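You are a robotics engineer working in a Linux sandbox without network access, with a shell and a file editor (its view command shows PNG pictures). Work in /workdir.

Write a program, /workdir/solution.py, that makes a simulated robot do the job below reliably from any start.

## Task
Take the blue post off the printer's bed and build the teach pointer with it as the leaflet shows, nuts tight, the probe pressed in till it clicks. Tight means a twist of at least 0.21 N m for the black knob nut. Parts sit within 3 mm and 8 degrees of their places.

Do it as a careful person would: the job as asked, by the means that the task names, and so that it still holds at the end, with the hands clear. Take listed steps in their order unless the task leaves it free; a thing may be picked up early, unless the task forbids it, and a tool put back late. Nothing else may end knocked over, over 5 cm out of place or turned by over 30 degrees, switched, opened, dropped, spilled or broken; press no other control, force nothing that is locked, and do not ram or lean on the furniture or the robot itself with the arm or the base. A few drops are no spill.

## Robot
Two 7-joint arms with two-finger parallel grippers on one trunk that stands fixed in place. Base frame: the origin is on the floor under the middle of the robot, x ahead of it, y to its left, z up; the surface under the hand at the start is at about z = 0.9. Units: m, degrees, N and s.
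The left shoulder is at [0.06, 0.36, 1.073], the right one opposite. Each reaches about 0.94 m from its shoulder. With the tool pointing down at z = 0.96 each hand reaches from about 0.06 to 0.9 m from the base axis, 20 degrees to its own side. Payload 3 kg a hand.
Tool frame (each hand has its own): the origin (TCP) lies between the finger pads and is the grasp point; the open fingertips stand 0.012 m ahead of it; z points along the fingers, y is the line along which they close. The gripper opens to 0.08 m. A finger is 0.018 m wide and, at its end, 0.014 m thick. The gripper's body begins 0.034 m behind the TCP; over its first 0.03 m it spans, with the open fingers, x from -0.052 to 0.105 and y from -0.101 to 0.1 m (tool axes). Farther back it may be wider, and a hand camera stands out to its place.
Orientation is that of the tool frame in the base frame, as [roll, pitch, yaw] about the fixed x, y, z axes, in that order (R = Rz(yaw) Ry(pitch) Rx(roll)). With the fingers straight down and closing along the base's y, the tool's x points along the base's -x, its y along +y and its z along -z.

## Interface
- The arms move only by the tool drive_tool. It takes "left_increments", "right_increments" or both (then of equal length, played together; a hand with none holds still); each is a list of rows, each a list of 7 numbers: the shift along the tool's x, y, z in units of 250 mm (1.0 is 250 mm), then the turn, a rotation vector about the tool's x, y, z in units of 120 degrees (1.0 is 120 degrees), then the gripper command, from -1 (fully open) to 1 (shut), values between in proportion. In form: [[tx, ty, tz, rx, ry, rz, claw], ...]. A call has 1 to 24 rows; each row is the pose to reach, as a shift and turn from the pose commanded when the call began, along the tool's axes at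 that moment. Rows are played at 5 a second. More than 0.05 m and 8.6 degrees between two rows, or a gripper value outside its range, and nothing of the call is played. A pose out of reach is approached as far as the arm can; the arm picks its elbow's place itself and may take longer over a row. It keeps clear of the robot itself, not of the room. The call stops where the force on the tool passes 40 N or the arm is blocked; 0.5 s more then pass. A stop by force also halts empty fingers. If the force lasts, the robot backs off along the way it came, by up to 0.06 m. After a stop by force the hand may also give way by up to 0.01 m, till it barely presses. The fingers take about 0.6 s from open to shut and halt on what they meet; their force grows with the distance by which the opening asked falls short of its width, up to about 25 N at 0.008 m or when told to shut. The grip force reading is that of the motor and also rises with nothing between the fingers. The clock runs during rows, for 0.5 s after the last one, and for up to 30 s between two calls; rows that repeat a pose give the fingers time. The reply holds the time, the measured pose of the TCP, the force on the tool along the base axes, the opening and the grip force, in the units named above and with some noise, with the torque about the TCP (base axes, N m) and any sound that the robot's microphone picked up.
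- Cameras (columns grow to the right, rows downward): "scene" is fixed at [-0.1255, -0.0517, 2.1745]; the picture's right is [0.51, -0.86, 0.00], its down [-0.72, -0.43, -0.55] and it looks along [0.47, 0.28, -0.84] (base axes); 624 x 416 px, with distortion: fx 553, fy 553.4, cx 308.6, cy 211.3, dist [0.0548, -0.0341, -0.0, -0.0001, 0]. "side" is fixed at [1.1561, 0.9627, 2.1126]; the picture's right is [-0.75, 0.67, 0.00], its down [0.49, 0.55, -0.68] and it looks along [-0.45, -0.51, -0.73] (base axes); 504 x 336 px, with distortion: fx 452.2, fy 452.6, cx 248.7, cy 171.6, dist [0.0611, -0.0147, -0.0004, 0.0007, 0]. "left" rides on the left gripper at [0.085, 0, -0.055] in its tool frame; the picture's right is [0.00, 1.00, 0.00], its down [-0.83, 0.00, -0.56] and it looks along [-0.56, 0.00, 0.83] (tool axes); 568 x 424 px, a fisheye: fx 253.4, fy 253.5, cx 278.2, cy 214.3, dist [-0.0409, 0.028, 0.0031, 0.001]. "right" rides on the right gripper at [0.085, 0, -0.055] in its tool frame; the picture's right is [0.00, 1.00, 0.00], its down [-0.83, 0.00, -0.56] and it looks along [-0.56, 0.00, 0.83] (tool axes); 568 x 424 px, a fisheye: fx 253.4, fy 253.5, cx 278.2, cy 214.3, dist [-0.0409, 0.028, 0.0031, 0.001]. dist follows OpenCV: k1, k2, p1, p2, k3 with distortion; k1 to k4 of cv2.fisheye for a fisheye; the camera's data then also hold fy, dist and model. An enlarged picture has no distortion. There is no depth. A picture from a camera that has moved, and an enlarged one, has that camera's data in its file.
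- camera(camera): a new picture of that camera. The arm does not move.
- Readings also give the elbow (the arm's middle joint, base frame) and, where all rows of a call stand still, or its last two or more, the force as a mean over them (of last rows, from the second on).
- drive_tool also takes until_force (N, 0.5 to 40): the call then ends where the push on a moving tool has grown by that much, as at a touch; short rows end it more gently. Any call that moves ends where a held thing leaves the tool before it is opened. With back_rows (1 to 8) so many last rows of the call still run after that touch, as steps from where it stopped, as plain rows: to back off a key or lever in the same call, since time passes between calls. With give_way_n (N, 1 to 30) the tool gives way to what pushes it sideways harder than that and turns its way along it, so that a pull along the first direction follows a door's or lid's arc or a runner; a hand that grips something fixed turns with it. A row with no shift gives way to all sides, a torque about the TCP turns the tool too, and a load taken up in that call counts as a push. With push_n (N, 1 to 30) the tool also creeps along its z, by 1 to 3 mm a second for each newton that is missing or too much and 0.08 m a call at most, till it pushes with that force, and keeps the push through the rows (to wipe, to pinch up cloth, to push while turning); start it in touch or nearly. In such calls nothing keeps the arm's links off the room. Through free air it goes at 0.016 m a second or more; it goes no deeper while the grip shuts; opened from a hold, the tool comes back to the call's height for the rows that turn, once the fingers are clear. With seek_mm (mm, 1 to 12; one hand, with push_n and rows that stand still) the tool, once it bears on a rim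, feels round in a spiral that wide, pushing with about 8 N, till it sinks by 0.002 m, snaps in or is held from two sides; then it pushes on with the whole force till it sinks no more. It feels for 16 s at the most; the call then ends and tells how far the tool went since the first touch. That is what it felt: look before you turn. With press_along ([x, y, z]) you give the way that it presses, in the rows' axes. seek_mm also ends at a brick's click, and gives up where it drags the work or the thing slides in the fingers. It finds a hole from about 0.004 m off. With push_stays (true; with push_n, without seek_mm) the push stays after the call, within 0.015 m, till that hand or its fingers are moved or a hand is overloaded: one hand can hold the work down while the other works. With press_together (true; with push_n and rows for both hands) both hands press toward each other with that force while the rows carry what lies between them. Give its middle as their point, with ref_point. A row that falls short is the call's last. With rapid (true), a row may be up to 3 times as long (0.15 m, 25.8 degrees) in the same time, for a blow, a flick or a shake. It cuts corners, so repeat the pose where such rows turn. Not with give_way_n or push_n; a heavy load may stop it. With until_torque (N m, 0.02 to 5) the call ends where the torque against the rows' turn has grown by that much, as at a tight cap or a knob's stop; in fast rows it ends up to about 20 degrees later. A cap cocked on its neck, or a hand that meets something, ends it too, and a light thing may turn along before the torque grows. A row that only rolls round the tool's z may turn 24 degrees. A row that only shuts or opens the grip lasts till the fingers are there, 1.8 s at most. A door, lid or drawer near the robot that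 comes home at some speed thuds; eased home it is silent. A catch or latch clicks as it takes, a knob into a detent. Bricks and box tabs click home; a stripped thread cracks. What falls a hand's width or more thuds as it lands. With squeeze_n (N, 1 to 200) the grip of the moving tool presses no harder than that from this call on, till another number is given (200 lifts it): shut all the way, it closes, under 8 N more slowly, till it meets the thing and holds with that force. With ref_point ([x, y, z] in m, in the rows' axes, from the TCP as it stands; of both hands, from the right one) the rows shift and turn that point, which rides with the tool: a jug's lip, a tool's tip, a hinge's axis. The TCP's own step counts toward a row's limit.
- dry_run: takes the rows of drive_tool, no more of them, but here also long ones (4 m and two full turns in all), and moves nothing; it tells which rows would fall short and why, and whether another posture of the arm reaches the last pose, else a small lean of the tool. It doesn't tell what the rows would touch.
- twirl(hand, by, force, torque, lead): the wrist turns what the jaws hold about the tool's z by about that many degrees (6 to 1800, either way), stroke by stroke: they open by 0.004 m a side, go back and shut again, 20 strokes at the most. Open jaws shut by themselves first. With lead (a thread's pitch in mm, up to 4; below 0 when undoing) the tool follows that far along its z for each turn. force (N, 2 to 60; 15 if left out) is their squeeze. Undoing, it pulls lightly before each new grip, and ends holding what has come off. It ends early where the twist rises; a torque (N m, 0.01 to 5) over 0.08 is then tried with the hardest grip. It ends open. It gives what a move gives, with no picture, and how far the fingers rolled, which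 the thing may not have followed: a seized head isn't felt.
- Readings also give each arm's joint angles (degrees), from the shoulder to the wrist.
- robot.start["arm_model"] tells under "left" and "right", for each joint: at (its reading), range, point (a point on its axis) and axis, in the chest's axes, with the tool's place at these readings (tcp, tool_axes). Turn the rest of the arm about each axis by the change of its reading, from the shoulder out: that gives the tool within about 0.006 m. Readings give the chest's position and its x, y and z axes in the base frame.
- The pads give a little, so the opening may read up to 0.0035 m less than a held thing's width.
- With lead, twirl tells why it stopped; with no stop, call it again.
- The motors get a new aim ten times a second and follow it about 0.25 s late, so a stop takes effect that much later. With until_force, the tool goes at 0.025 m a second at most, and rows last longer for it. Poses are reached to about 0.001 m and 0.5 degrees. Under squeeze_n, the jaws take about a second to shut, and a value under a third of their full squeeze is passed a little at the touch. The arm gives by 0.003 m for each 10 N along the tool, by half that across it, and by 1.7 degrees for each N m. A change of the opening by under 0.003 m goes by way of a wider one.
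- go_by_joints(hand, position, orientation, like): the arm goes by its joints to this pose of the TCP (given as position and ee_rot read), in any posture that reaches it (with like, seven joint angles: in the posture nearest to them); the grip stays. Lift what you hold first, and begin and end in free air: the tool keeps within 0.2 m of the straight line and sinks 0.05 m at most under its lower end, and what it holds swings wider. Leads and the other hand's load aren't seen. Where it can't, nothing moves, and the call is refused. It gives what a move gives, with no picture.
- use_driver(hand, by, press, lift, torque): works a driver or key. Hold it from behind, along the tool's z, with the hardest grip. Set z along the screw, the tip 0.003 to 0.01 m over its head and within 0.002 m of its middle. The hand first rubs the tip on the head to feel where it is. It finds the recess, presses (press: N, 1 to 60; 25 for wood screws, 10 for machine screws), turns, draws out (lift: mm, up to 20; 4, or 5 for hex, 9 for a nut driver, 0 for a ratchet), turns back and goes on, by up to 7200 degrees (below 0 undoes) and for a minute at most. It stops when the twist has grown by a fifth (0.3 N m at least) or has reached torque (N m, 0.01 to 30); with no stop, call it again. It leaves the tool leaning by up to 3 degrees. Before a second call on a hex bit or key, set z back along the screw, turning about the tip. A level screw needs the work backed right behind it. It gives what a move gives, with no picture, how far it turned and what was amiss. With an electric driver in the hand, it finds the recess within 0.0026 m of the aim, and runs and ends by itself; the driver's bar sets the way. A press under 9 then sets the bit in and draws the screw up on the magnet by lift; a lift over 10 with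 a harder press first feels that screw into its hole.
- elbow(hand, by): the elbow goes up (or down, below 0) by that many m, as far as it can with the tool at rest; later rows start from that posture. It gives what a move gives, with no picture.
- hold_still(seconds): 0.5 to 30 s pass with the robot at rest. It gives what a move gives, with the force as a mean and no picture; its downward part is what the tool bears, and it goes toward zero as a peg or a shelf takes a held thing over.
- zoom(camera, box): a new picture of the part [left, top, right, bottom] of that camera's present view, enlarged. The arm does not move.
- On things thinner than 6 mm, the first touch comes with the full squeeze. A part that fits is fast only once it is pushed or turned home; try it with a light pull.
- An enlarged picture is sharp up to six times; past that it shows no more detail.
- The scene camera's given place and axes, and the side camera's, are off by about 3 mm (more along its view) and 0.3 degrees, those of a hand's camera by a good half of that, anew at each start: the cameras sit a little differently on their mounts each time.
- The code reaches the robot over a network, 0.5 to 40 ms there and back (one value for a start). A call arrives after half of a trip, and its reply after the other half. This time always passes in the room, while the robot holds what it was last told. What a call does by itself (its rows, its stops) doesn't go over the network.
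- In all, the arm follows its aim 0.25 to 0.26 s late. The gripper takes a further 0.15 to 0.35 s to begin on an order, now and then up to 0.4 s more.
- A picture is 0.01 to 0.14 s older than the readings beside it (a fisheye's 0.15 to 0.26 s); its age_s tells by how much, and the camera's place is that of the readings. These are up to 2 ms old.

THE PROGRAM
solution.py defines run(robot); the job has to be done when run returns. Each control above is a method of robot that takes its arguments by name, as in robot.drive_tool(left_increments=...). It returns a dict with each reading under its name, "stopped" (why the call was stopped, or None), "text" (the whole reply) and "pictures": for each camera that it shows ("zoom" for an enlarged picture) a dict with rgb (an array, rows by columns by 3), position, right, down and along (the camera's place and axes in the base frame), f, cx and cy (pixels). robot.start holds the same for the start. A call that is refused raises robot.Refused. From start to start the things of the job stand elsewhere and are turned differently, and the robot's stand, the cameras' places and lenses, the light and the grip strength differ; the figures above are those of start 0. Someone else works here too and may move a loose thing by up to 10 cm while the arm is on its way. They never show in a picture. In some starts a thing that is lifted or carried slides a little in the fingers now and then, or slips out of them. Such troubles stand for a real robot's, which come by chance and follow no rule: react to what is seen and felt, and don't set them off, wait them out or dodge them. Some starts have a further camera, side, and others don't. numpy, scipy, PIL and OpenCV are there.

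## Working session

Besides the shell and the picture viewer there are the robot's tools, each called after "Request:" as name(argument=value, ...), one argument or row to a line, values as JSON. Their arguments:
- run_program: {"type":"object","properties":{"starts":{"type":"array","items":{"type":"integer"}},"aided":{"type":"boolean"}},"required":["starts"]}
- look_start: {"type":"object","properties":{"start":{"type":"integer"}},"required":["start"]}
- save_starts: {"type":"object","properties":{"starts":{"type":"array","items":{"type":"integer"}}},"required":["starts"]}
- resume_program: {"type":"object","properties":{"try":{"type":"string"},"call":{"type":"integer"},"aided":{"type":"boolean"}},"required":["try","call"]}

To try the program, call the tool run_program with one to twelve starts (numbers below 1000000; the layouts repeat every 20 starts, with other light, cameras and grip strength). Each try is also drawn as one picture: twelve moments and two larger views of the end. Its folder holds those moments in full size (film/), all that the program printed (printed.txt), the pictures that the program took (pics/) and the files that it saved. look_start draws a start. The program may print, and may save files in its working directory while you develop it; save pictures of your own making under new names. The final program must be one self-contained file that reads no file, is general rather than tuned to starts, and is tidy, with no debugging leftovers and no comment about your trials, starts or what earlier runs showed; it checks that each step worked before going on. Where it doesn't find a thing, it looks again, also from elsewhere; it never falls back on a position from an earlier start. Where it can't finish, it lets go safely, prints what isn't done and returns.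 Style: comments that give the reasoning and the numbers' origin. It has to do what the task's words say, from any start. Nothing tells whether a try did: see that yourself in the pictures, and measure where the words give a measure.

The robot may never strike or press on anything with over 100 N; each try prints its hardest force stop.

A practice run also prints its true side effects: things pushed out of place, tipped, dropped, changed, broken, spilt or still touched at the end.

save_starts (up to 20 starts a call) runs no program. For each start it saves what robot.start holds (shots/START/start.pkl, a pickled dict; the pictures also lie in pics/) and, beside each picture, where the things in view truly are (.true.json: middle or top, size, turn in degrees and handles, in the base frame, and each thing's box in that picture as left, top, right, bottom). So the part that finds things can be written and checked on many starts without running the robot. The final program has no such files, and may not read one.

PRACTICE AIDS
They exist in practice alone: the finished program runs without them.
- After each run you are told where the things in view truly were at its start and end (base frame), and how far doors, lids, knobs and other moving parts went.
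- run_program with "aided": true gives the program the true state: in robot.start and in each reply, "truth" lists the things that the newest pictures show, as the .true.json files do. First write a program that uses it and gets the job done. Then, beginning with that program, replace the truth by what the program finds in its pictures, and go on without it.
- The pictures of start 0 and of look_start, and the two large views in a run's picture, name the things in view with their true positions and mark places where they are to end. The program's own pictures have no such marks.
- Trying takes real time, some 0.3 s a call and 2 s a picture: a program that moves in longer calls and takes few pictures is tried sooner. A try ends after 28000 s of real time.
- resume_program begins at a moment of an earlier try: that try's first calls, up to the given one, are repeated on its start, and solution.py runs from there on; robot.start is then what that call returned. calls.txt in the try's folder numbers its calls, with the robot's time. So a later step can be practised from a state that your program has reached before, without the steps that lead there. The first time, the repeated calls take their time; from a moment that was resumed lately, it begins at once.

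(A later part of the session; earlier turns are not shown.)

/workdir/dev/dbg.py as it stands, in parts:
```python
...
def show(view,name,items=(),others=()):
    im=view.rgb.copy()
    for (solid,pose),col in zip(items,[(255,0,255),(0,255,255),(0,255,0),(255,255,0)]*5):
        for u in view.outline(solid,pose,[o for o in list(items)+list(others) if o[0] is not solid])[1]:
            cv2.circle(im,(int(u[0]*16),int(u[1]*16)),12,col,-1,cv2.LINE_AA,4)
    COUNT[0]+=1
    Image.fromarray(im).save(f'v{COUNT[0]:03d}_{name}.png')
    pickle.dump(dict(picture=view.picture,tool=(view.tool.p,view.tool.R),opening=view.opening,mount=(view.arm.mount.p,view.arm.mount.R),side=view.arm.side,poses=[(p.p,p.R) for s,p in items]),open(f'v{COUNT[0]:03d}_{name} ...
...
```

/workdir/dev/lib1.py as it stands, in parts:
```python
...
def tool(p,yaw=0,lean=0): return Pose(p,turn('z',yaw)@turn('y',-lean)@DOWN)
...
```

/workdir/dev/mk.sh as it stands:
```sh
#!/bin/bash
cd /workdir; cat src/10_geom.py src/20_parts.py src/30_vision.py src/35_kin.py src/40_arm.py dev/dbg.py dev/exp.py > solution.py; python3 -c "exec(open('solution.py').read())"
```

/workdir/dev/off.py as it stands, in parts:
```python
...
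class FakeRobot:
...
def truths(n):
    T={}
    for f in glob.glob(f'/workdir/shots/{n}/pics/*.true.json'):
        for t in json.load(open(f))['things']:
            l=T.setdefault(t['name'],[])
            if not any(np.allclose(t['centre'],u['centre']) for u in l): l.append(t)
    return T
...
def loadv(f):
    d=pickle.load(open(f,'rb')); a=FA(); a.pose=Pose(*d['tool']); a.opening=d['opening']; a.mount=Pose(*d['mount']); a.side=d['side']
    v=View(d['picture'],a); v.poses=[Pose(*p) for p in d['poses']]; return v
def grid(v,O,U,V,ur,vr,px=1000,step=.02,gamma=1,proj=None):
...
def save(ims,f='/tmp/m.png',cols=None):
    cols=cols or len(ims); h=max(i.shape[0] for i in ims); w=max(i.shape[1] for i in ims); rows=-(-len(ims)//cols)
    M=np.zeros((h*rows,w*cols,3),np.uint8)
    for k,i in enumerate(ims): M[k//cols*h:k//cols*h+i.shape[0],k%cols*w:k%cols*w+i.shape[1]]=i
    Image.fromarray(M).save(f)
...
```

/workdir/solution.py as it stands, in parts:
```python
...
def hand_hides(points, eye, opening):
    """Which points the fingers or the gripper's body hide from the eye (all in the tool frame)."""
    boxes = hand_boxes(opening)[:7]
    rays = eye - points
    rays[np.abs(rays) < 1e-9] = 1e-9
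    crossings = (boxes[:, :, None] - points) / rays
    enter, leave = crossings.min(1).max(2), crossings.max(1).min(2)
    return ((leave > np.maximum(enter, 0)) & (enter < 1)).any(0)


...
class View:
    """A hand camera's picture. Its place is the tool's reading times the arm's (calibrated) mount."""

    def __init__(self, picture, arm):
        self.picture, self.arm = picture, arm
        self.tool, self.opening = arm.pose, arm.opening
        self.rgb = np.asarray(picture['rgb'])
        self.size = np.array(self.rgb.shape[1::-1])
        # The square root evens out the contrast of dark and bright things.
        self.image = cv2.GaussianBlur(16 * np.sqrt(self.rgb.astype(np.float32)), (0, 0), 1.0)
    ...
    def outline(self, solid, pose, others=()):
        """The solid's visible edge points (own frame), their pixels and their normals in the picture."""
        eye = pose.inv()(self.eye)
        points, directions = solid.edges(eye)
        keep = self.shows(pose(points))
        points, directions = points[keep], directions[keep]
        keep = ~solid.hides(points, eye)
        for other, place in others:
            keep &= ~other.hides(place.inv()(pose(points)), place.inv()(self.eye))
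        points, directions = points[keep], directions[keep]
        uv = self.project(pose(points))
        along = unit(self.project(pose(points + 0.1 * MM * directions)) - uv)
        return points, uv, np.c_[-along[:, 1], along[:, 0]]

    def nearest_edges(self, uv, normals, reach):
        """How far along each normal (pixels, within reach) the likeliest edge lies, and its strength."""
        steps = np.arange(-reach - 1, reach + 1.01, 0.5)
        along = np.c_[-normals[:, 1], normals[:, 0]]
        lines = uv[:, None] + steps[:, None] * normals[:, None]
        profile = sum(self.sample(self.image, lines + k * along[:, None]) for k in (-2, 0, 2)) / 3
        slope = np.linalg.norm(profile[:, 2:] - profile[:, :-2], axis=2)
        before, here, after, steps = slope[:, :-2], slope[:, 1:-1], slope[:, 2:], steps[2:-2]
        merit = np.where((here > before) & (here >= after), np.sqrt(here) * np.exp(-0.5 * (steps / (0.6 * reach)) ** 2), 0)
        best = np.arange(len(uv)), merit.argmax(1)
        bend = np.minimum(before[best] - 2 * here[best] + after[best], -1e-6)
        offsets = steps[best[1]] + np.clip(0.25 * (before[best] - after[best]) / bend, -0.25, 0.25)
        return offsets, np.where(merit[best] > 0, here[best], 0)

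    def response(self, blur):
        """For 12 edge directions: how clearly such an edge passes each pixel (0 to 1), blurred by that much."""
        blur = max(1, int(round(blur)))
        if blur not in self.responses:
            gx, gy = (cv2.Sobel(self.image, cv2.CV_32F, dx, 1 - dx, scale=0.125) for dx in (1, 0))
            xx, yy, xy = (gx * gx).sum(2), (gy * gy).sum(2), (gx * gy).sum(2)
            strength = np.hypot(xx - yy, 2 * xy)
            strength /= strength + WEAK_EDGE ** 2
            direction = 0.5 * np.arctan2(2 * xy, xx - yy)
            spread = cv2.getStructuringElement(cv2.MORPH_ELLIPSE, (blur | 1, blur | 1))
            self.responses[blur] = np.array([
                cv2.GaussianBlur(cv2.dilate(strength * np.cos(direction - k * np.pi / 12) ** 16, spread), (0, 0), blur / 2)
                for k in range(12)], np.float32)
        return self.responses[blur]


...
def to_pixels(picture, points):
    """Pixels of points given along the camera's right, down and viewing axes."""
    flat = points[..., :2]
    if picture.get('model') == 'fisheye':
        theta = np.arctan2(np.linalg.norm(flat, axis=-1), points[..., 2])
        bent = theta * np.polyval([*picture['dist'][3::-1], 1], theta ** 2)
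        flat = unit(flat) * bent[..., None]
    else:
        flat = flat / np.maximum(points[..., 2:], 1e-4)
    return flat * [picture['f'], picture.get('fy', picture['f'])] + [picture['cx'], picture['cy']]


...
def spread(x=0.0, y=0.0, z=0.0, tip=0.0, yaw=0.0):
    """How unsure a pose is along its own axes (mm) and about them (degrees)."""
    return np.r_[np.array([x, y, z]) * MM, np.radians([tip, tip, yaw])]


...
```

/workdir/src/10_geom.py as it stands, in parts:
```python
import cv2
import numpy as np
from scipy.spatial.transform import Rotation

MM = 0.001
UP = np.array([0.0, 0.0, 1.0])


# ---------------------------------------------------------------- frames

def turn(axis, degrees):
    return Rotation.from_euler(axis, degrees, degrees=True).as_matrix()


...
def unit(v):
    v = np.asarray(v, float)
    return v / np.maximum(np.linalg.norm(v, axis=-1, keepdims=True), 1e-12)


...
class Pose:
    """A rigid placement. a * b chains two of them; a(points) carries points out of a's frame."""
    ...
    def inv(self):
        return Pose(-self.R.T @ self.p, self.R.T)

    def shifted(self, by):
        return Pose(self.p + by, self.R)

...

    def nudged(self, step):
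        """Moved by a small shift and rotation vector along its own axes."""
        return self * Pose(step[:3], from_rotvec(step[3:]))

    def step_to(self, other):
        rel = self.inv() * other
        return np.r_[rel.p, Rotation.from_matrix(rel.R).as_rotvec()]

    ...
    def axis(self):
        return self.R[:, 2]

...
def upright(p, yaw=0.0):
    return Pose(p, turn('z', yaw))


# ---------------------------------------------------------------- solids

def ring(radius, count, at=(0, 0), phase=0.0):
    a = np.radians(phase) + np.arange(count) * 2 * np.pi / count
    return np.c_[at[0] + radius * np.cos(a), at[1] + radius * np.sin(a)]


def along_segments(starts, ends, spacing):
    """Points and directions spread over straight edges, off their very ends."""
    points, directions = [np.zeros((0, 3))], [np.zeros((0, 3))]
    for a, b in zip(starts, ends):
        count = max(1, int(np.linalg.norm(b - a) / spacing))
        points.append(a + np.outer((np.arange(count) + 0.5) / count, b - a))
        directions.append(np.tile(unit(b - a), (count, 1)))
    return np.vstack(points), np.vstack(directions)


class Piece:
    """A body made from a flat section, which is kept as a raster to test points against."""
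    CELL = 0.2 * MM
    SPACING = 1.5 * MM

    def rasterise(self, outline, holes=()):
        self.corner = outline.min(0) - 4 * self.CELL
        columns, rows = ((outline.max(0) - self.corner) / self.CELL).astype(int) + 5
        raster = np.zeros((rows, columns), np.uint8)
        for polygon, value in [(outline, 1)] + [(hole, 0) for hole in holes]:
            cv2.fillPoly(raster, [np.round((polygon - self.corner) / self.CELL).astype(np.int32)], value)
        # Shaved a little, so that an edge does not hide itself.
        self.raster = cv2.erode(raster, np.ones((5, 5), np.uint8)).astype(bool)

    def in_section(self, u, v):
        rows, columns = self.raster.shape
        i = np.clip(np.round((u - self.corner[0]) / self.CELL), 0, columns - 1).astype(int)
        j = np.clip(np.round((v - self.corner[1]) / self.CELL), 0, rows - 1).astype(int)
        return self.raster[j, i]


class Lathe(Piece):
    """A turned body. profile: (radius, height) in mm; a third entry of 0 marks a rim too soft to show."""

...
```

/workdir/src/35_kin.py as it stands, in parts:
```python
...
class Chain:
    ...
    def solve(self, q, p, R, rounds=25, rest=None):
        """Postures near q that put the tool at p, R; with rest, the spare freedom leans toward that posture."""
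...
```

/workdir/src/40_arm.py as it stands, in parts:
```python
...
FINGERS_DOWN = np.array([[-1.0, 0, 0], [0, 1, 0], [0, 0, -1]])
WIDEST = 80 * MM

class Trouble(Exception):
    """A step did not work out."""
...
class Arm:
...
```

View /tmp/m.png

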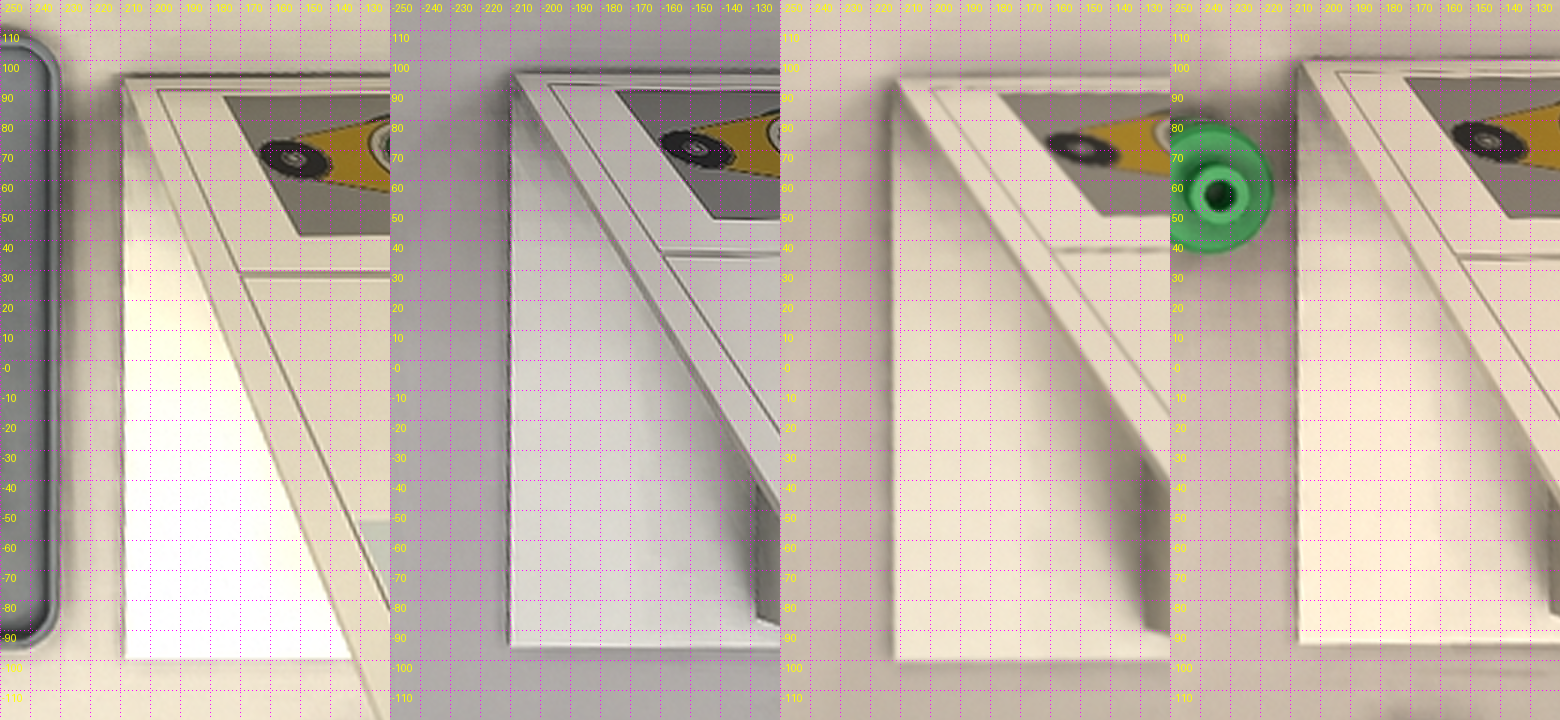

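```bash
cd /workdir && mkdir -p old && cp -r src old/src1 && cp dev/dbg.py old/dbg1.py && python3 - <<'E'
import re
s=open('src/10_geom.py').read()
head=s[:s.index('# ---------------------------------------------------------------- solids')]
head=head.replace("import cv2\nimport numpy as np\nfrom scipy.spatial.transform import Rotation\n","import itertools\nimport warnings\nfrom collections import namedtuple\n\nimport cv2\nimport numpy as np\nfrom scipy.spatial import cKDTree\nfrom scipy.spatial.transform import Rotation\n")
head=head.replace("UP = np.array([0.0, 0.0, 1.0])\n","UP = np.array([0.0, 0.0, 1.0])\n\n\nclass Trouble(Exception):\n    \"\"\"A step did not work out.\"\"\"\n")
head=head.replace('''    def nudged(self, step):''','''    def backed(self, by):
        """Drawn back along its own z."""
        return self.shifted(-by * self.axis)

    def spun(self, degrees):
        """Turned about its own z."""
        return Pose(self.p, self.R @ turn('z', degrees))

    def nudged(self, step):''')
solids='''# ---------------------------------------------------------------- solids
# A solid gives its edges, to be matched with pictures, and its skin, to keep the hands off it.

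EDGE_SPACING, SKIN_SPACING = 1.5 * MM, 3 * MM


def ring(radius, count, at=(0, 0), phase=0.0):
    a = np.radians(phase) + np.arange(count) * 2 * np.pi / count
    return np.c_[at[0] + radius * np.cos(a), at[1] + radius * np.sin(a)]


def at_height(flat, z):
    return np.c_[flat, np.broadcast_to(z, len(flat))]


def lattice(*lines):
    return np.stack(np.meshgrid(*lines, indexing='ij'), -1).reshape(-1, len(lines))


def spaced(first, last, spacing):
    return np.linspace(first, last, int(abs(last - first) / spacing) + 2)


def block_skin(block, spacing):
    """Points all over the faces of a block given by its low and high corner."""
    lines = [spaced(low, high, spacing) for low, high in zip(*block)]
    return np.vstack([lattice(*lines[:k], lines[k][[0, -1]], *lines[k + 1:]) for k in range(3)])


def along_segments(starts, ends, spacing):
    """Points and directions spread over straight edges, off their very ends."""
    points, directions = [np.zeros((0, 3))], [np.zeros((0, 3))]
    for a, b in zip(starts, ends):
        count = max(1, int(np.linalg.norm(b - a) / spacing))
        points.append(a + np.outer((np.arange(count) + 0.5) / count, b - a))
        directions.append(np.tile(unit(b - a), (count, 1)))
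    return np.vstack(points), np.vstack(directions)


class Lines:
    """Mere lines through the given corners (mm). They can be seen, but hide nothing."""
    raster = None

    def __init__(self, *paths, spacing=EDGE_SPACING):
        paths = [np.array(path, float) * MM for path in paths]
        self.lines = along_segments(np.vstack([p[:-1] for p in paths]), np.vstack([p[1:] for p in paths]), spacing)
        self.skin = self.lines[0]

    def edges(self, eye):
        return self.lines


class Body:
    """A piece made from a flat section, which is kept as a raster to test points against."""
    CELL = 0.2 * MM

    def rasterise(self, outline, holes=()):
        self.corner = outline.min(0) - 4 * self.CELL
        columns, rows = ((outline.max(0) - self.corner) / self.CELL).astype(int) + 5
        raster = np.zeros((rows, columns), np.uint8)
        for polygon, value in [(outline, 1)] + [(hole, 0) for hole in holes]:
            cv2.fillPoly(raster, [np.round((polygon - self.corner) / self.CELL).astype(np.int32)], value)
        # Shaved a little, so that an edge does not hide itself.
        self.raster = cv2.erode(raster, np.ones((5, 5), np.uint8)).astype(bool)

    def in_section(self, u, v):
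        rows, columns = self.raster.shape
        i = np.clip(np.round((u - self.corner[0]) / self.CELL), 0, columns - 1).astype(int)
        j = np.clip(np.round((v - self.corner[1]) / self.CELL), 0, rows - 1).astype(int)
        return self.raster[j, i]


class Lathe(Body):
    """A turned body. profile: (radius, height) in mm; a third entry of 0 marks a rim too soft to show."""

    def __init__(self, profile, at=(0, 0)):
        self.at = np.array([at[0], at[1], 0.0]) * MM
        self.profile = np.array([p[:2] for p in profile], float) * MM
        self.rims = [rz for rz, p in zip(self.profile, profile) if rz[0] > 0.5 * MM and len(p) == 2]
        section = self.profile.copy()
        section[section[:, 0] == 0, 0] = -1 * MM
        self.rasterise(section)
        corners = at_height(self.profile, 0)
        section = np.vstack([corners, along_segments(corners, np.roll(corners, -1, 0), SKIN_SPACING)[0]])
        self.skin = self.at + np.vstack([at_height(ring(r, 4 + 4 * int(1.6 * r / SKIN_SPACING)), z) for r, z, _ in section])

    def inside(self, points):
        q = points - self.at
        return self.in_section(np.hypot(q[..., 0], q[..., 1]), q[..., 2])

    def edges(self, eye):
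        points, directions = [], []
        for radius, z in self.rims:
            circle = ring(1.0, int(np.clip(2 * np.pi * radius / EDGE_SPACING, 16, 90)))
            points.append(at_height(circle * radius, z))
            directions.append(at_height(circle[:, ::-1] * [-1, 1], 0))
        # The outline of each cone or cylinder: where its surface normal is square to the line of sight.
        eye = eye - self.at
        reach, bearing = np.hypot(eye[0], eye[1]), np.arctan2(eye[1], eye[0])
        starts, ends = [], []
        for (r0, z0), (r1, z1) in zip(self.profile[:-1], self.profile[1:]):
            if z1 - z0 < 2 * MM:
                continue
            cosine = (r0 + (r1 - r0) / (z1 - z0) * (eye[2] - z0)) / max(reach, 1e-9)
            if abs(cosine) < 0.98:
                for a in (bearing + np.arccos(cosine), bearing - np.arccos(cosine)):
                    starts.append(np.array([r0 * np.cos(a), r0 * np.sin(a), z0]))
                    ends.append(np.array([r1 * np.cos(a), r1 * np.sin(a), z1]))
        sides = along_segments(starts, ends, EDGE_SPACING)
        return np.vstack(points + [sides[0]]) + self.at, np.vstack(directions + [sides[1]])


class Prism(Body):
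    """An outline with holes (mm), drawn up between two heights. Only the named faces' edges are used."""

    def __init__(self, outline, low, high, holes=(), faces=('top', 'bottom')):
        loops = [np.array(loop, float) * MM for loop in [outline, *holes]]
        self.low, self.high = low * MM, high * MM
        self.rasterise(loops[0], loops[1:])
        starts, ends = np.vstack(loops), np.vstack([np.roll(loop, -1, 0) for loop in loops])
        rim, directions = along_segments(at_height(starts, 0), at_height(ends, 0), EDGE_SPACING)
        heights = [{'top': self.high, 'bottom': self.low}[face] for face in faces]
        self.lines = (np.reshape([rim + z * UP for z in heights], (-1, 3)), np.tile(directions, (len(heights), 1)))
        face = lattice(*[spaced(a, b, SKIN_SPACING) for a, b in zip(starts.min(0), starts.max(0))])
        face = face[self.in_section(*face.T)]
        self.skin = np.vstack([rim[::2] + z * UP for z in spaced(self.low, self.high, SKIN_SPACING)]
                              + [at_height(face, z) for z in (self.low, self.high)])

    def inside(self, points):
        z = points[..., 2]
        return (z > self.low + 0.3 * MM) & (z < self.high - 0.3 * MM) & self.in_section(points[..., 0], points[..., 1])

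    def edges(self, eye):
        return self.lines


def bounds(points):
    return np.array([points.min(0), points.max(0)])


class Solid:
    """Pieces joined into one thing. Its frame has z along its axis and the origin under its foot."""

    def __init__(self, *pieces):
        self.pieces = pieces
        self.bodies = [(piece, bounds(piece.skin)) for piece in pieces if piece.raster is not None]
        self.skin = np.vstack([piece.skin for piece in pieces])
        self.box = bounds(self.skin)
        self.middle, self.corners = self.box.mean(0), lattice(*self.box.T)
        self.radius = np.linalg.norm(self.skin - self.middle, axis=1).max()

    def edges(self, eye):
        found = [piece.edges(eye) for piece in self.pieces]
        return np.vstack([f[0] for f in found]), np.vstack([f[1] for f in found])

    def hides(self, points, eye):
        """Which of the points this solid hides from the eye (all in its own frame)."""
        hidden = np.zeros(len(points), bool)
        for piece, box in self.bodies:
            enter, leave = crossing(box, points, eye)
            i = np.flatnonzero((leave > enter) & ~hidden)
            t = enter[i, None] + (leave - enter)[i, None] * np.linspace(0, 1, 40) ** 1.5
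            hidden[i] = piece.inside(points[i, None] + t[..., None] * (eye - points[i, None])).any(1)
        return hidden


def crossing(box, points, eye):
    """Where the way from each point to the eye enters and leaves a box, as fractions of that way."""
    rays = eye - points
    rays[np.abs(rays) < 1e-9] = 1e-9
    t = (box[:, None] - points) / rays
    return np.maximum(t.min(0).max(1), 0), np.minimum(t.max(0).min(1), 1)
'''
open('src/10_geom.py','w').write(head+solids)
E
cat > src/20_parts.py <<'E'


# ---------------------------------------------------------------- the kit
# Sizes in mm, measured on the parts with the hand cameras. Built up, every part has yaw 0 in the
# stand's frame, whose y runs through the two studs.

STUD_Y = 58.65
FLANGE_TOP, PILLAR_TOP, STUD_TOP = 24.2, 67.6, 84.8
PIN_CIRCLE, PIN_BEARING = 24.9, 181.0
PINS = ring(PIN_CIRCLE, 3, phase=PIN_BEARING)
KEY_AT = (-2.0, 0.55)               # the triangular key is off centre, so the adapter fits one way only
POST_FOOT, POST_NECK = (31.9, 10.7), (15.9, 51.4)


def rectangle(half_x, half_y, at=(0, 0), rounded=0.0):
    corners = [(half_x, half_y), (-half_x, half_y), (-half_x, -half_y), (half_x, -half_y)]
    arcs = [ring(rounded, 20, corner - np.sign(corner) * rounded, 90 * k)[:6 if rounded else 1]
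            for k, corner in enumerate(corners)]
    return np.vstack(arcs) + at


def yoke_outline(waist=29.45, end=12.3):
    """The band round the middle eye and the two stud eyes."""
    a = np.arccos((waist - end) / STUD_Y)
    arcs = [(STUD_Y, end, -a, a), (0, waist, a, np.pi - a),
            (-STUD_Y, end, np.pi - a, np.pi + a), (0, waist, np.pi + a, 2 * np.pi - a)]
    return [(-radius * np.sin(t), y + radius * np.cos(t))
            for y, radius, first, last in arcs for t in np.linspace(first, last, 12)]


def mouth_in_cone(pin):
    """The rim of the counterbore over a pin hole, where it breaks through the post's cone."""
    flat = ring(5.2, 48, pin)[np.r_[:48, 0]]
    return at_height(flat, np.interp(np.hypot(*flat.T), *zip(POST_NECK, POST_FOOT)))


STAND = Solid(
    Prism(rectangle(44.9, 72), 0, 12.5, faces=('top',)),
    Lathe([(0, 12.5), (31.4, 12.5, 0), (31.4, FLANGE_TOP - 0.6, 0), (30.85, FLANGE_TOP), (0, FLANGE_TOP)]),
    Prism(ring(16, 3, KEY_AT, PIN_BEARING), FLANGE_TOP, 31, faces=()),
    *[Lathe([(0, 12.5), (6.95, 12.5, 0), (6.95, PILLAR_TOP), (2.87, PILLAR_TOP, 0), (2.87, STUD_TOP - 1, 0),
             (1.95, STUD_TOP), (0, STUD_TOP)], at=(0, y)) for y in (-STUD_Y, STUD_Y)])
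ADAPTER = Solid(
    Prism(ring(30, 120), 0, 11.5, holes=[ring(17, 3, KEY_AT, PIN_BEARING)]),
    *[Lathe([(0, 11.5), (2.8, 11.5, 0), (2.8, 19.9, 0), (1.5, 21.4), (0, 21.4)], at=pin) for pin in PINS])
POST = Solid(Lathe([(0, 0), (31.9, 0), (*POST_FOOT, 0), (*POST_NECK, 0), (15.9, 134.3), (12.4, 137.9), (0, 137.9)]),
             Lines(*[mouth_in_cone(pin) for pin in PINS]))
YOKE = Solid(Prism(yoke_outline(), 0, 10, holes=[ring(25.35, 100), *[ring(3.4, 14, (0, y)) for y in (-STUD_Y, STUD_Y)]]))
NUT = Solid(Lathe([(3, 0), (8.3, 0), (8.3, 8.3, 0), (13.8, 8.3), (13.8, 18.3, 0), (13.1, 18.9), (4.1, 18.9),
                   (3, 17.9, 0)]))
COLLAR = Solid(Lathe([(21, 0), (27.4, 0), (27.4, 11.8), (23.2, 11.8, 0), (23.2, 50.9, 0), (21.6, 51.9),
                      (17.6, 51.9), (16.6, 50.9, 0), (16.6, 11, 0), (21, 11, 0)]))
CAP = Solid(Lathe([(16.5, 0), (19.8, 0, 0), (20.75, 1), (20.75, 22.5), (20, 23, 0), (20.2, 27, 0), (18, 29),
                   (9.1, 29), (9.1, 38.2, 0), (8.35, 39.2), (5.1, 39.2), (4.3, 38.2), (4.3, 26, 0), (0, 26),
                   (0, 24), (16.5, 24, 0)]))
PROBE = Solid(Lathe([(0, 0), (4, 0), (4, 10.5, 0), (6.55, 10.5), (6.55, 35.6), (0.6, 52.5, 0), (0, 52.5)]))
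GUARD = Solid(Lathe([(7, 0), (10.05, 0), (10.05, 44.7), (8.55, 46.2), (0, 46.2), (0, 44), (7, 44, 0)]))

# ---------------------------------------------------------------- the bench
# Each thing in its own frame, x away from the robot, z from the table top. All are looked for anew.

TABLE = 0.9                         # the task gives the height of the surface under the hands
TRAY_FLOOR, TRAY_RIM, BED_TOP = 4, 14, 89
TRAY_INSIDE = (95.5, 255.5)
TRAY = Solid(Prism(rectangle(100, 260, rounded=14), 0, TRAY_RIM, faces=('top',),
                   holes=[rectangle(*TRAY_INSIDE, rounded=10)]))
YOKE_RESTS = [(45, 115), (45, 205)]
TRAY_FITTINGS = Solid(*[Prism(rectangle(25, 4, at), TRAY_FLOOR, TRAY_RIM) for at in YOKE_RESTS],
                      Lathe([(4.5, TRAY_FLOOR, 0), (11.15, TRAY_FLOOR), (11.15, 11.8), (4.5, 11.8)], at=(40, -205)))

# The leaflet, from the middle of its base's edge next to the tray: that corner of base and sheet.
LEAFLET = Solid(Lines([(96.5, 60, 1), (96.5, 0, 1), (-96.5, 0, 1), (-96.5, 150, 1)],
                      [(-96.5, 0, 1), (89, 0, 265), (89, 150, 265)], spacing=4 * MM))
LEAFLET_SKIN = np.vstack([np.c_[x, y, z] for y in spaced(0, 420, 8) for x, y, z in [np.broadcast_arrays(
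    np.r_[spaced(-96.5, 89, 2), spaced(-96.5, 96.5, 8), np.full(35, 96.5)], y,
    np.r_[np.linspace(1, 265, len(spaced(-96.5, 89, 2))), np.ones(len(spaced(-96.5, 96.5, 8))),
          np.linspace(1, 265 * (y > 50), 35)])]]) * MM

# The printer, from under the middle of its bed: the copper plate, and blocks that the arms keep out of.
BED = Solid(Lines(at_height(rectangle(76, 76)[np.r_[:4, 0]], BED_TOP), spacing=3 * MM))
PRINTER_BLOCKS = np.array([
    [(-92, -305, 0), (216, -128, 410)], [(-85, 172, 0), (216, 225, 410)],        # its two sides
    [(-85, -128, 365), (216, 172, 410)], [(-92, -128, 0), (216, 172, 55)],       # top and base
    [(-115, -105, 0), (105, 105, 92)],                                           # the bed's carrier
    [(3, -110, 272), (30, 112, 365)], [(30, -110, 250), (216, 112, 365)],        # cable chain and head
    [(35, 100, 0), (216, 172, 365)], [(35, -128, 0), (216, -100, 365)],          # the two lead screws
    [(-110, 255, 0), (60, 620, 260)]]) * MM                                      # the laptop beside it
E
cat > src/30_vision.py <<'E'


# ---------------------------------------------------------------- the hand, as boxes in the tool frame

WIDEST = 80 * MM
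FINGER_BOXES, BODY_BOXES = 6, 7


def hand_boxes(opening):
    """[low corner, high corner] of the fingers, then body, cable box, camera, its stalk and the wrist."""
    w = opening / 2 / MM
    finger = [[(-9.5, w, -9), (9.5, w + 14.5, 12)], [(-10.5, w + 3, -22), (10.5, w + 22, -9)],
              [(-12, w + 3, -34), (12, w + 28, -22)]]
    mirrored = [[(low[0], -high[1], low[2]), (high[0], -low[1], high[2])] for low, high in finger]
    rest = [[(-21, -102, -100), (21, 102, -34)], [(-52, -22, -92), (-21, 22, -52)],
            [(70, -20, -88), (106, 20, -48)], [(21, -8, -104), (75, 8, -68)],
            [(-45, -30, -290), (45, 30, -100)], [(-30, -45, -290), (30, 45, -100)], [(10, 10, -150), (66, 66, -115)]]
    return np.array(finger + mirrored + rest, float) * MM


def hand_hides(points, eye, opening):
    """Which points the fingers or the gripper's body hide from the eye (all in the tool frame)."""
    return np.any([np.less(*crossing(box, points, eye)) for box in hand_boxes(opening)[:BODY_BOXES]], 0)


# Where the dark pads meet the light fingers when these are wide open: a mark to calibrate a hand's camera on.
SEAMS = Solid(Lines(*[[(9, side * 49.9, -4), (9, side * 49.9, 8)] for side in (1, -1)],
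                    *[[(8, side * 48.4, -5.7), (-8, side * 48.4, -5.7)] for side in (1, -1)], spacing=0.5 * MM))


# ---------------------------------------------------------------- pictures

WEAK_EDGE = 2.0                     # grey levels a pixel; the grain of a smoothed picture stays below it


def to_pixels(picture, points):
    """Pixels of points given along the camera's right, down and viewing axes."""
    flat = points[..., :2]
    if picture.get('model') == 'fisheye':
        theta = np.arctan2(np.linalg.norm(flat, axis=-1), points[..., 2])
        bent = theta * np.polyval([*picture['dist'][3::-1], 1], theta ** 2)
        flat = unit(flat) * bent[..., None]
    else:
        flat = flat / np.maximum(points[..., 2:], 1e-4)
    return flat * [picture['f'], picture.get('fy', picture['f'])] + [picture['cx'], picture['cy']]


def sample(image, uv):
    """The image's values at any array of pixels."""
    flat = np.asarray(uv, np.float32).reshape(-1, 2)
    padded = np.zeros(((len(flat) // 1024 + 1) * 1024, 2), np.float32)
    padded[:len(flat)] = flat
    values = cv2.remap(image, padded.reshape(-1, 1024, 2), None, cv2.INTER_LINEAR, borderMode=cv2.BORDER_REPLICATE)
    return values.reshape(len(padded), -1)[:len(flat)].reshape(*uv.shape[:-1], image.shape[2])


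class View:
    """A hand camera's picture. Its place is the tool's reading times the arm's (calibrated) mount."""

    def __init__(self, picture, arm):
        self.picture, self.arm = picture, arm
        self.tool, self.opening = arm.pose, arm.opening
        self.rgb = np.ascontiguousarray(picture['rgb'])
        self.size = np.array(self.rgb.shape[1::-1])
        # The square root evens out the contrast of dark and bright things.
        self.image = cv2.GaussianBlur(16 * np.sqrt(self.rgb.astype(np.float32)), (0, 0), 1.0)
        self.blur, self.responses = None, None

    @property
    def eye(self):
        return self.tool(self.arm.mount.p)

    def project(self, points, mount=None):
        return to_pixels(self.picture, (self.tool * (mount or self.arm.mount)).inv()(points))

    def pixels_per_metre(self, point):
        return self.picture['f'] / np.linalg.norm(point - self.eye)

    def shows(self, points, others=()):
        """Which points are in the picture and neither behind the hand nor behind the others (solid, pose)."""
        in_tool = self.tool.inv()(points)
        uv = self.project(points)
        # The fisheye's picture is a disc that ends some 63 degrees off its axis.
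        shown = (unit(self.arm.mount.inv()(in_tool))[:, 2] > 0.47) & ((uv > 4) & (uv < self.size - 5)).all(1)
        shown &= ~hand_hides(in_tool, self.arm.mount.p, self.opening)
        for solid, pose in others:
            shown[shown] = ~solid.hides(pose.inv()(points[shown]), pose.inv()(self.eye))
        return shown

    def outline(self, solid, pose, others=()):
        """The solid's visible edge points (own frame), their pixels and their normals in the picture."""
        points, directions = solid.edges(pose.inv()(self.eye))
        if solid is not SEAMS:
            shown = self.shows(pose(points), [(solid, pose), *others])
            points, directions = points[shown], directions[shown]
        uv = self.project(pose(points))
        along = unit(self.project(pose(points + 0.1 * MM * directions)) - uv)
        return points, uv, along[:, ::-1] * [-1, 1]

    def nearest_edges(self, uv, normals, reach):
        """How far along each normal (pixels, within reach) the likeliest edge lies, and its strength."""
        steps = np.arange(-np.ceil(reach) - 1, np.ceil(reach) + 1.01, 0.5)
        along = normals[:, ::-1] * [-1, 1]
        lines = uv[:, None] + steps[:, None] * normals[:, None]
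        profile = sum(sample(self.image, lines + k * along[:, None]) for k in (-2, 0, 2)) / 3
        slope = np.linalg.norm(profile[:, 2:] - profile[:, :-2], axis=2)
        before, here, after, steps = slope[:, :-2], slope[:, 1:-1], slope[:, 2:], steps[2:-2]
        merit = np.where((here > before) & (here >= after), np.sqrt(here) * np.exp(-0.5 * (steps / (0.6 * reach)) ** 2), 0)
        best = np.arange(len(uv)), merit.argmax(1)
        bend = np.minimum(before[best] - 2 * here[best] + after[best], -1e-6)
        offsets = steps[best[1]] + np.clip(0.25 * (before[best] - after[best]) / bend, -0.25, 0.25)
        return offsets, np.where(merit[best] > 0, here[best], 0)

    def response(self, blur):
        """For 12 edge directions: how clearly such an edge passes each pixel (0 to 1), blurred by that much."""
        blur = max(1, int(round(blur)))
        if self.blur is None or not 0.75 < blur / self.blur < 1.35:
            gx, gy = (cv2.Sobel(self.image, cv2.CV_32F, dx, 1 - dx, scale=0.125) for dx in (1, 0))
            xx, yy, xy = (gx * gx).sum(2), (gy * gy).sum(2), (gx * gy).sum(2)
            strength = np.hypot(xx - yy, 2 * xy)
            strength /= strength + WEAK_EDGE ** 2
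            direction = 0.5 * np.arctan2(2 * xy, xx - yy)
            disc = cv2.getStructuringElement(cv2.MORPH_ELLIPSE, (blur | 1, blur | 1))
            self.blur, self.responses = blur, np.array([
                cv2.GaussianBlur(cv2.dilate(strength * np.abs(np.cos(direction - k * np.pi / 12)) ** 16, disc), (0, 0), blur / 2)
                for k in range(12)], np.float32)
            self.responses[:, [0, -1]] = self.responses[:, :, [0, -1]] = 0
        return self.responses


# ---------------------------------------------------------------- fitting a solid to pictures

def spread(x=0.0, y=0.0, z=0.0, tip=0.0, yaw=0.0):
    """How unsure a pose is along its own axes (mm) and about them (degrees)."""
    return np.r_[np.array([x, y, z]) * MM, np.radians([tip, tip, yaw])]


def sweep(views, solid, starts, reach, step, others=(), axes=np.eye(3)[:2]):
    """Slide each start pose along the axes, within reach, to where most edges show. Gives (score, pose), best first."""
    line = np.arange(-round(reach / step), round(reach / step) + 1) * step
    shifts = lattice(*[line] * len(axes)) @ axes
    results = []
    for start in starts:
        total, count = np.zeros(len(shifts)), 0
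        for view in views:
            points, _, normals = view.outline(solid, start, others)
            every = len(points) // 160 + 1
            uv = np.clip(np.round(view.project(start(points[::every]) + shifts[:, None])), 0, view.size - 1).astype(int)
            bins = np.round(np.arctan2(normals[::every, 1], normals[::every, 0]) * 12 / np.pi).astype(int) % 12
            response = view.response(step * view.pixels_per_metre(start.p))
            total += every * response[bins, uv[..., 1], uv[..., 0]].sum(1)
            count += len(points)
        results.append((total.max() / max(count, 40), start.shifted(shifts[total.argmax()])))
    return sorted(results, key=lambda result: -result[0])


def fit(views, solid, pose, unsure, reach=2 * MM, others=(), mount_unsure=spread()):
    """Pull the solid's edges onto those in the pictures. Gives the share of edges that match, and the pose.

    With mount_unsure, the mount of the camera that took the pictures is corrected along with the pose.
    """
    arm, first, first_mount = views[0].arm, pose, views[0].arm.mount
    unsure = np.r_[unsure, mount_unsure]
    free = np.flatnonzero(unsure)
    nudges = np.eye(12)[free] * 1e-6
    for reach in np.r_[np.geomspace(reach, 0.5 * MM, 6), 0.4 * MM, 0.4 * MM]:
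        slopes, gaps, trust, matched = [], [], [], []
        for view in views:
            points, uv, normals = view.outline(solid, pose, others)
            if len(points) < 8:
                continue
            scale = view.pixels_per_metre(pose(solid.middle))
            offsets, strength = view.nearest_edges(uv, normals, max(2.0, reach * scale))
            moved = np.array([view.project(pose.nudged(n[:6])(points), view.arm.mount.nudged(n[6:])) for n in nudges])
            slopes.append(((moved - uv) * normals).sum(2).T / 1e-6 / scale)
            gaps.append(offsets / scale)
            trust.append(np.where(strength > WEAK_EDGE / 2, strength / (strength + WEAK_EDGE), 0))
            matched.append((strength > WEAK_EDGE / 2) & (np.abs(offsets) < max(1.0, 0.3 * MM * scale)))
        if not gaps:
            return 0.0, pose
        slopes, gaps, trust = np.vstack(slopes), np.concatenate(gaps), np.concatenate(trust)
        gone = np.r_[first.step_to(pose), first_mount.step_to(arm.mount)][free]
        step = np.zeros(12)
        for _ in range(8):
            # Neighbouring edge points err together, so each counts as no better than 1 mm.
            weighted = slopes.T * trust / (1 + ((gaps - slopes @ step[free]) / (reach / 3)) ** 2) / MM ** 2
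            step[free] = np.linalg.solve(weighted @ slopes + np.diag(unsure[free] ** -2.0),
                                         weighted @ gaps - gone / unsure[free] ** 2)
        pose, arm.mount = pose.nudged(step[:6]), arm.mount.nudged(step[6:])
    return float(np.concatenate(matched).mean()), pose


def best_fit(views, solid, starts, reach, step, unsure, others=(), tries=2, **options):
    """Sweep, then fit the most promising starts. Gives the best (share, pose)."""
    swept = sweep(views, solid, starts, reach, step, others, **options)[:tries]
    return max((fit(views, solid, pose, unsure, 1.2 * step, others) for _, pose in swept), key=lambda found: found[0])
E
cat > /tmp/t1.py <<'E'
exec(open('dev/off.py').read())
def centre_on_fingers(view):
    a=view.arm; q,p=best_fit([view],SEAMS,[view.tool],6*MM,1.5*MM,spread(5,5,5),axes=view.tool.R.T)
    a.mount=p.inv()*view.tool*a.mount
    return q
def ov(v,items):
    im=v.rgb.copy()
    for (solid,pose),col in zip(items,[(255,0,255),(0,255,255),(0,255,0),(255,255,0)]*5):
        for u in v.outline(solid,pose)[1]: cv2.circle(im,(int(u[0]*16),int(u[1]*16)),10,col,-1,cv2.LINE_AA,4)
    return im
if __name__=='__main__':
  M=[]
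  for n in range(20):
    r=FakeRobot(n)
    for s in ('left','right'):
        a=Arm(r,s); v=View(r.start['pictures'][s],a); q=centre_on_fingers(v); M.append(np.r_[a.mount.p*1000,q])
  M=np.array(M); print(M[6:10],M.mean(0),M.std(0),M.min(0),M.max(0))
  ims=[]
  for n in (0,1,4,11):
    T=truths(n); st=np.array(T['clamp yoke'][0]['centre'][:2])-[.035,.16]; key=np.array(T['print key'][0]['centre'][:2])
    v=loadv(f'runs/028_start{n}/v001_first.pkl'); centre_on_fingers(v); t=time.time()
    q,tray=best_fit([v],TRAY,[upright([.45,0,TABLE],y) for y in range(-20,21,4)],.2,8*MM,spread(8,8,0,0,3)); print(n,'tray',round(q,2),(tray.p[:2]-st)*1000,round(tray.yaw,2),round(time.time()-t,1),end=' ')
    q,stand=best_fit([v],STAND,[tray*upright([0,0,.004],y) for y in range(-12,13,4)],.04,3*MM,spread(8,8,0,0,3)); print('stand',round(q,2),(stand.p[:2]-st)*1000,round(stand.yaw,2),end=' ')
    q,leaf=best_fit([v],LEAFLET,[tray*upright([0,.32,0],y) for y in range(-12,13,3)],.06,4*MM,spread(8,8,0,0,3)); print('leaf',round(q,2),(leaf([0,.21,0])[:2]-st)*1000,round(leaf.yaw,2),end=' ')
    q,bed=best_fit([v],BED,[tray*upright([.35,0,0],y) for y in range(-9,10,3)],.08,4*MM,spread(8,8,0,0,3)); print('bed',round(q,2),(bed.p[:2]-key)*1000,round(bed.yaw,2),round(time.time()-t,1))
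    ims.append(cv2.resize(ov(v,[(TRAY,tray),(STAND,stand),(LEAFLET,leaf),(BED,bed),(TRAY_FITTINGS,tray)]),None,fx=1.5,fy=1.5)[:560])
  save(ims,cols=2)
E
sed -i 's/^WIDEST = 80 \* MM$//' src/40_arm.py; python3 /tmp/t1.py
```

```text
[[ 86.2   -0.64 -57.32   1.  ]
 [ 87.43   1.69 -56.75   1.  ]
 [ 86.8    2.75 -54.61   1.  ]
 [ 85.23   1.8  -56.22   1.  ]] [ 86.07   0.53 -55.81   1.  ] [1.42 1.03 1.59 0.01] [ 82.67  -1.19 -59.05   0.98] [ 89.34   3.54 -52.07   1.  ]
0 tray 0.64 [-13.34   4.29] -0.39 0.8 stand 0.88 [ 0.65 -0.63] -0.05 leaf 0.63 [-26.52 550.04] 14.05 bed 0.56 [ 89.76 233.26] -0.35 1.4
1 tray 0.55 [-12.55  -0.23] 0.97 0.8 stand 0.92 [-1.93 -0.59] 0.09 leaf 0.62 [-56.89 527.83] 0.06 bed 0.65 [ 99.65 253.11] 2.96 1.4
4 tray 0.63 [-17.63  -0.13] 0.04 0.8 stand 0.85 [-2.19 -1.23] 0.04 leaf 0.59 [-65.35 525.46] 4.37 bed 0.58 [ 93.37 233.38] 0.65 1.4
11 tray 0.55 [-16.6    0.13] -0.11 0.7 stand 0.89 [-1.95 -0.79] 0.14 leaf 0.51 [-10.62 536.  ] 1.46 bed 0.58 [ 88.92 234.21] 0.04 1.3
```

View /tmp/m.png

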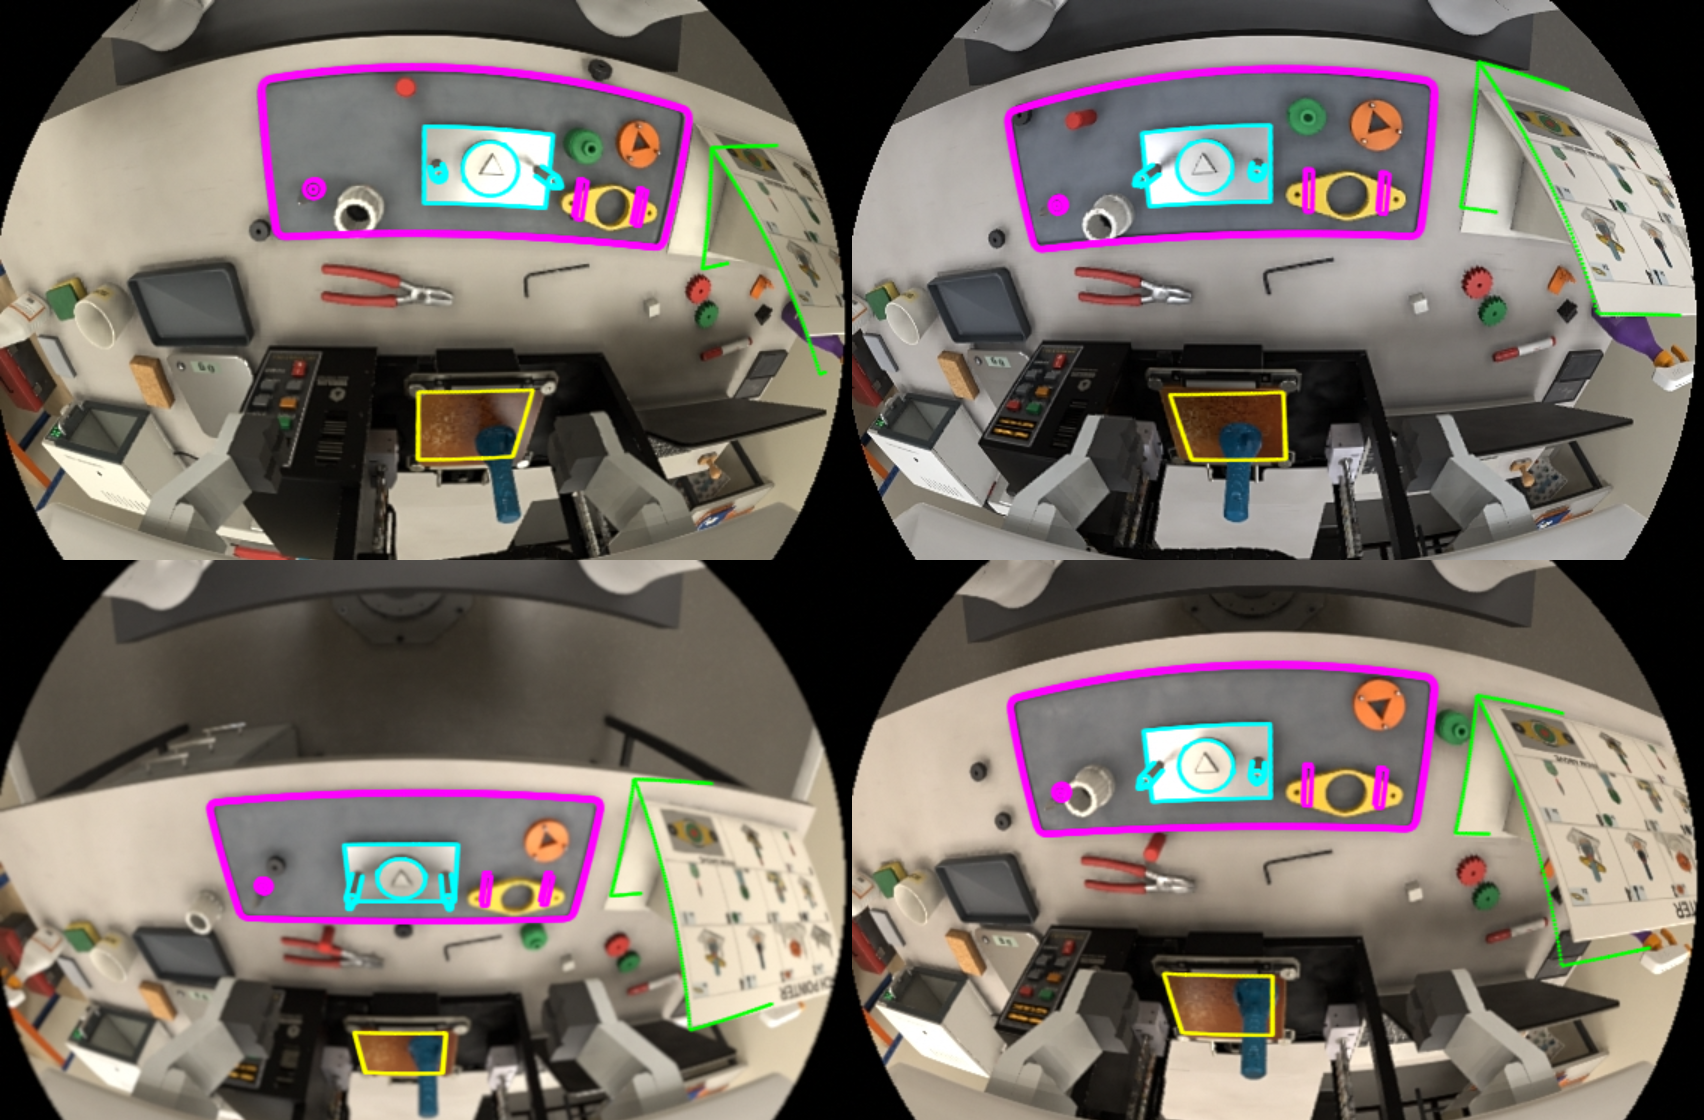

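```bash
cd /workdir && cat > /tmp/t2.py <<'E'
exec(open('/tmp/t1.py').read().split("if __name__")[0])
ims=[]
for n,c,yaw in ((1,(.328,.513),1),(11,(.396,.515),1)):
    v=loadv(f'runs/028_start{n}/v001_first.pkl'); centre_on_fingers(v); O=upright([*c,.9],yaw)*Pose([0,-.21,0])
    ims.append(grid(v,O.p,O.R[:,0],UP,(-.12,.12),(-.02,.30),px=1800,step=.02))
for n in (0,1):
    T=truths(n); key=np.array(T['print key'][0]['centre'][:2])
    v=loadv(f'runs/028_start{n}/v001_first.pkl'); centre_on_fingers(v)
    ims.append(grid(v,[*(key+[.081,.237]),.989],[0,1,0],[-1,0,0],(-.12,.12),(-.14,.14),px=2000,step=.02,gamma=.6))
save(ims)
E
python3 /tmp/t2.py
```

```text
(no output)
```

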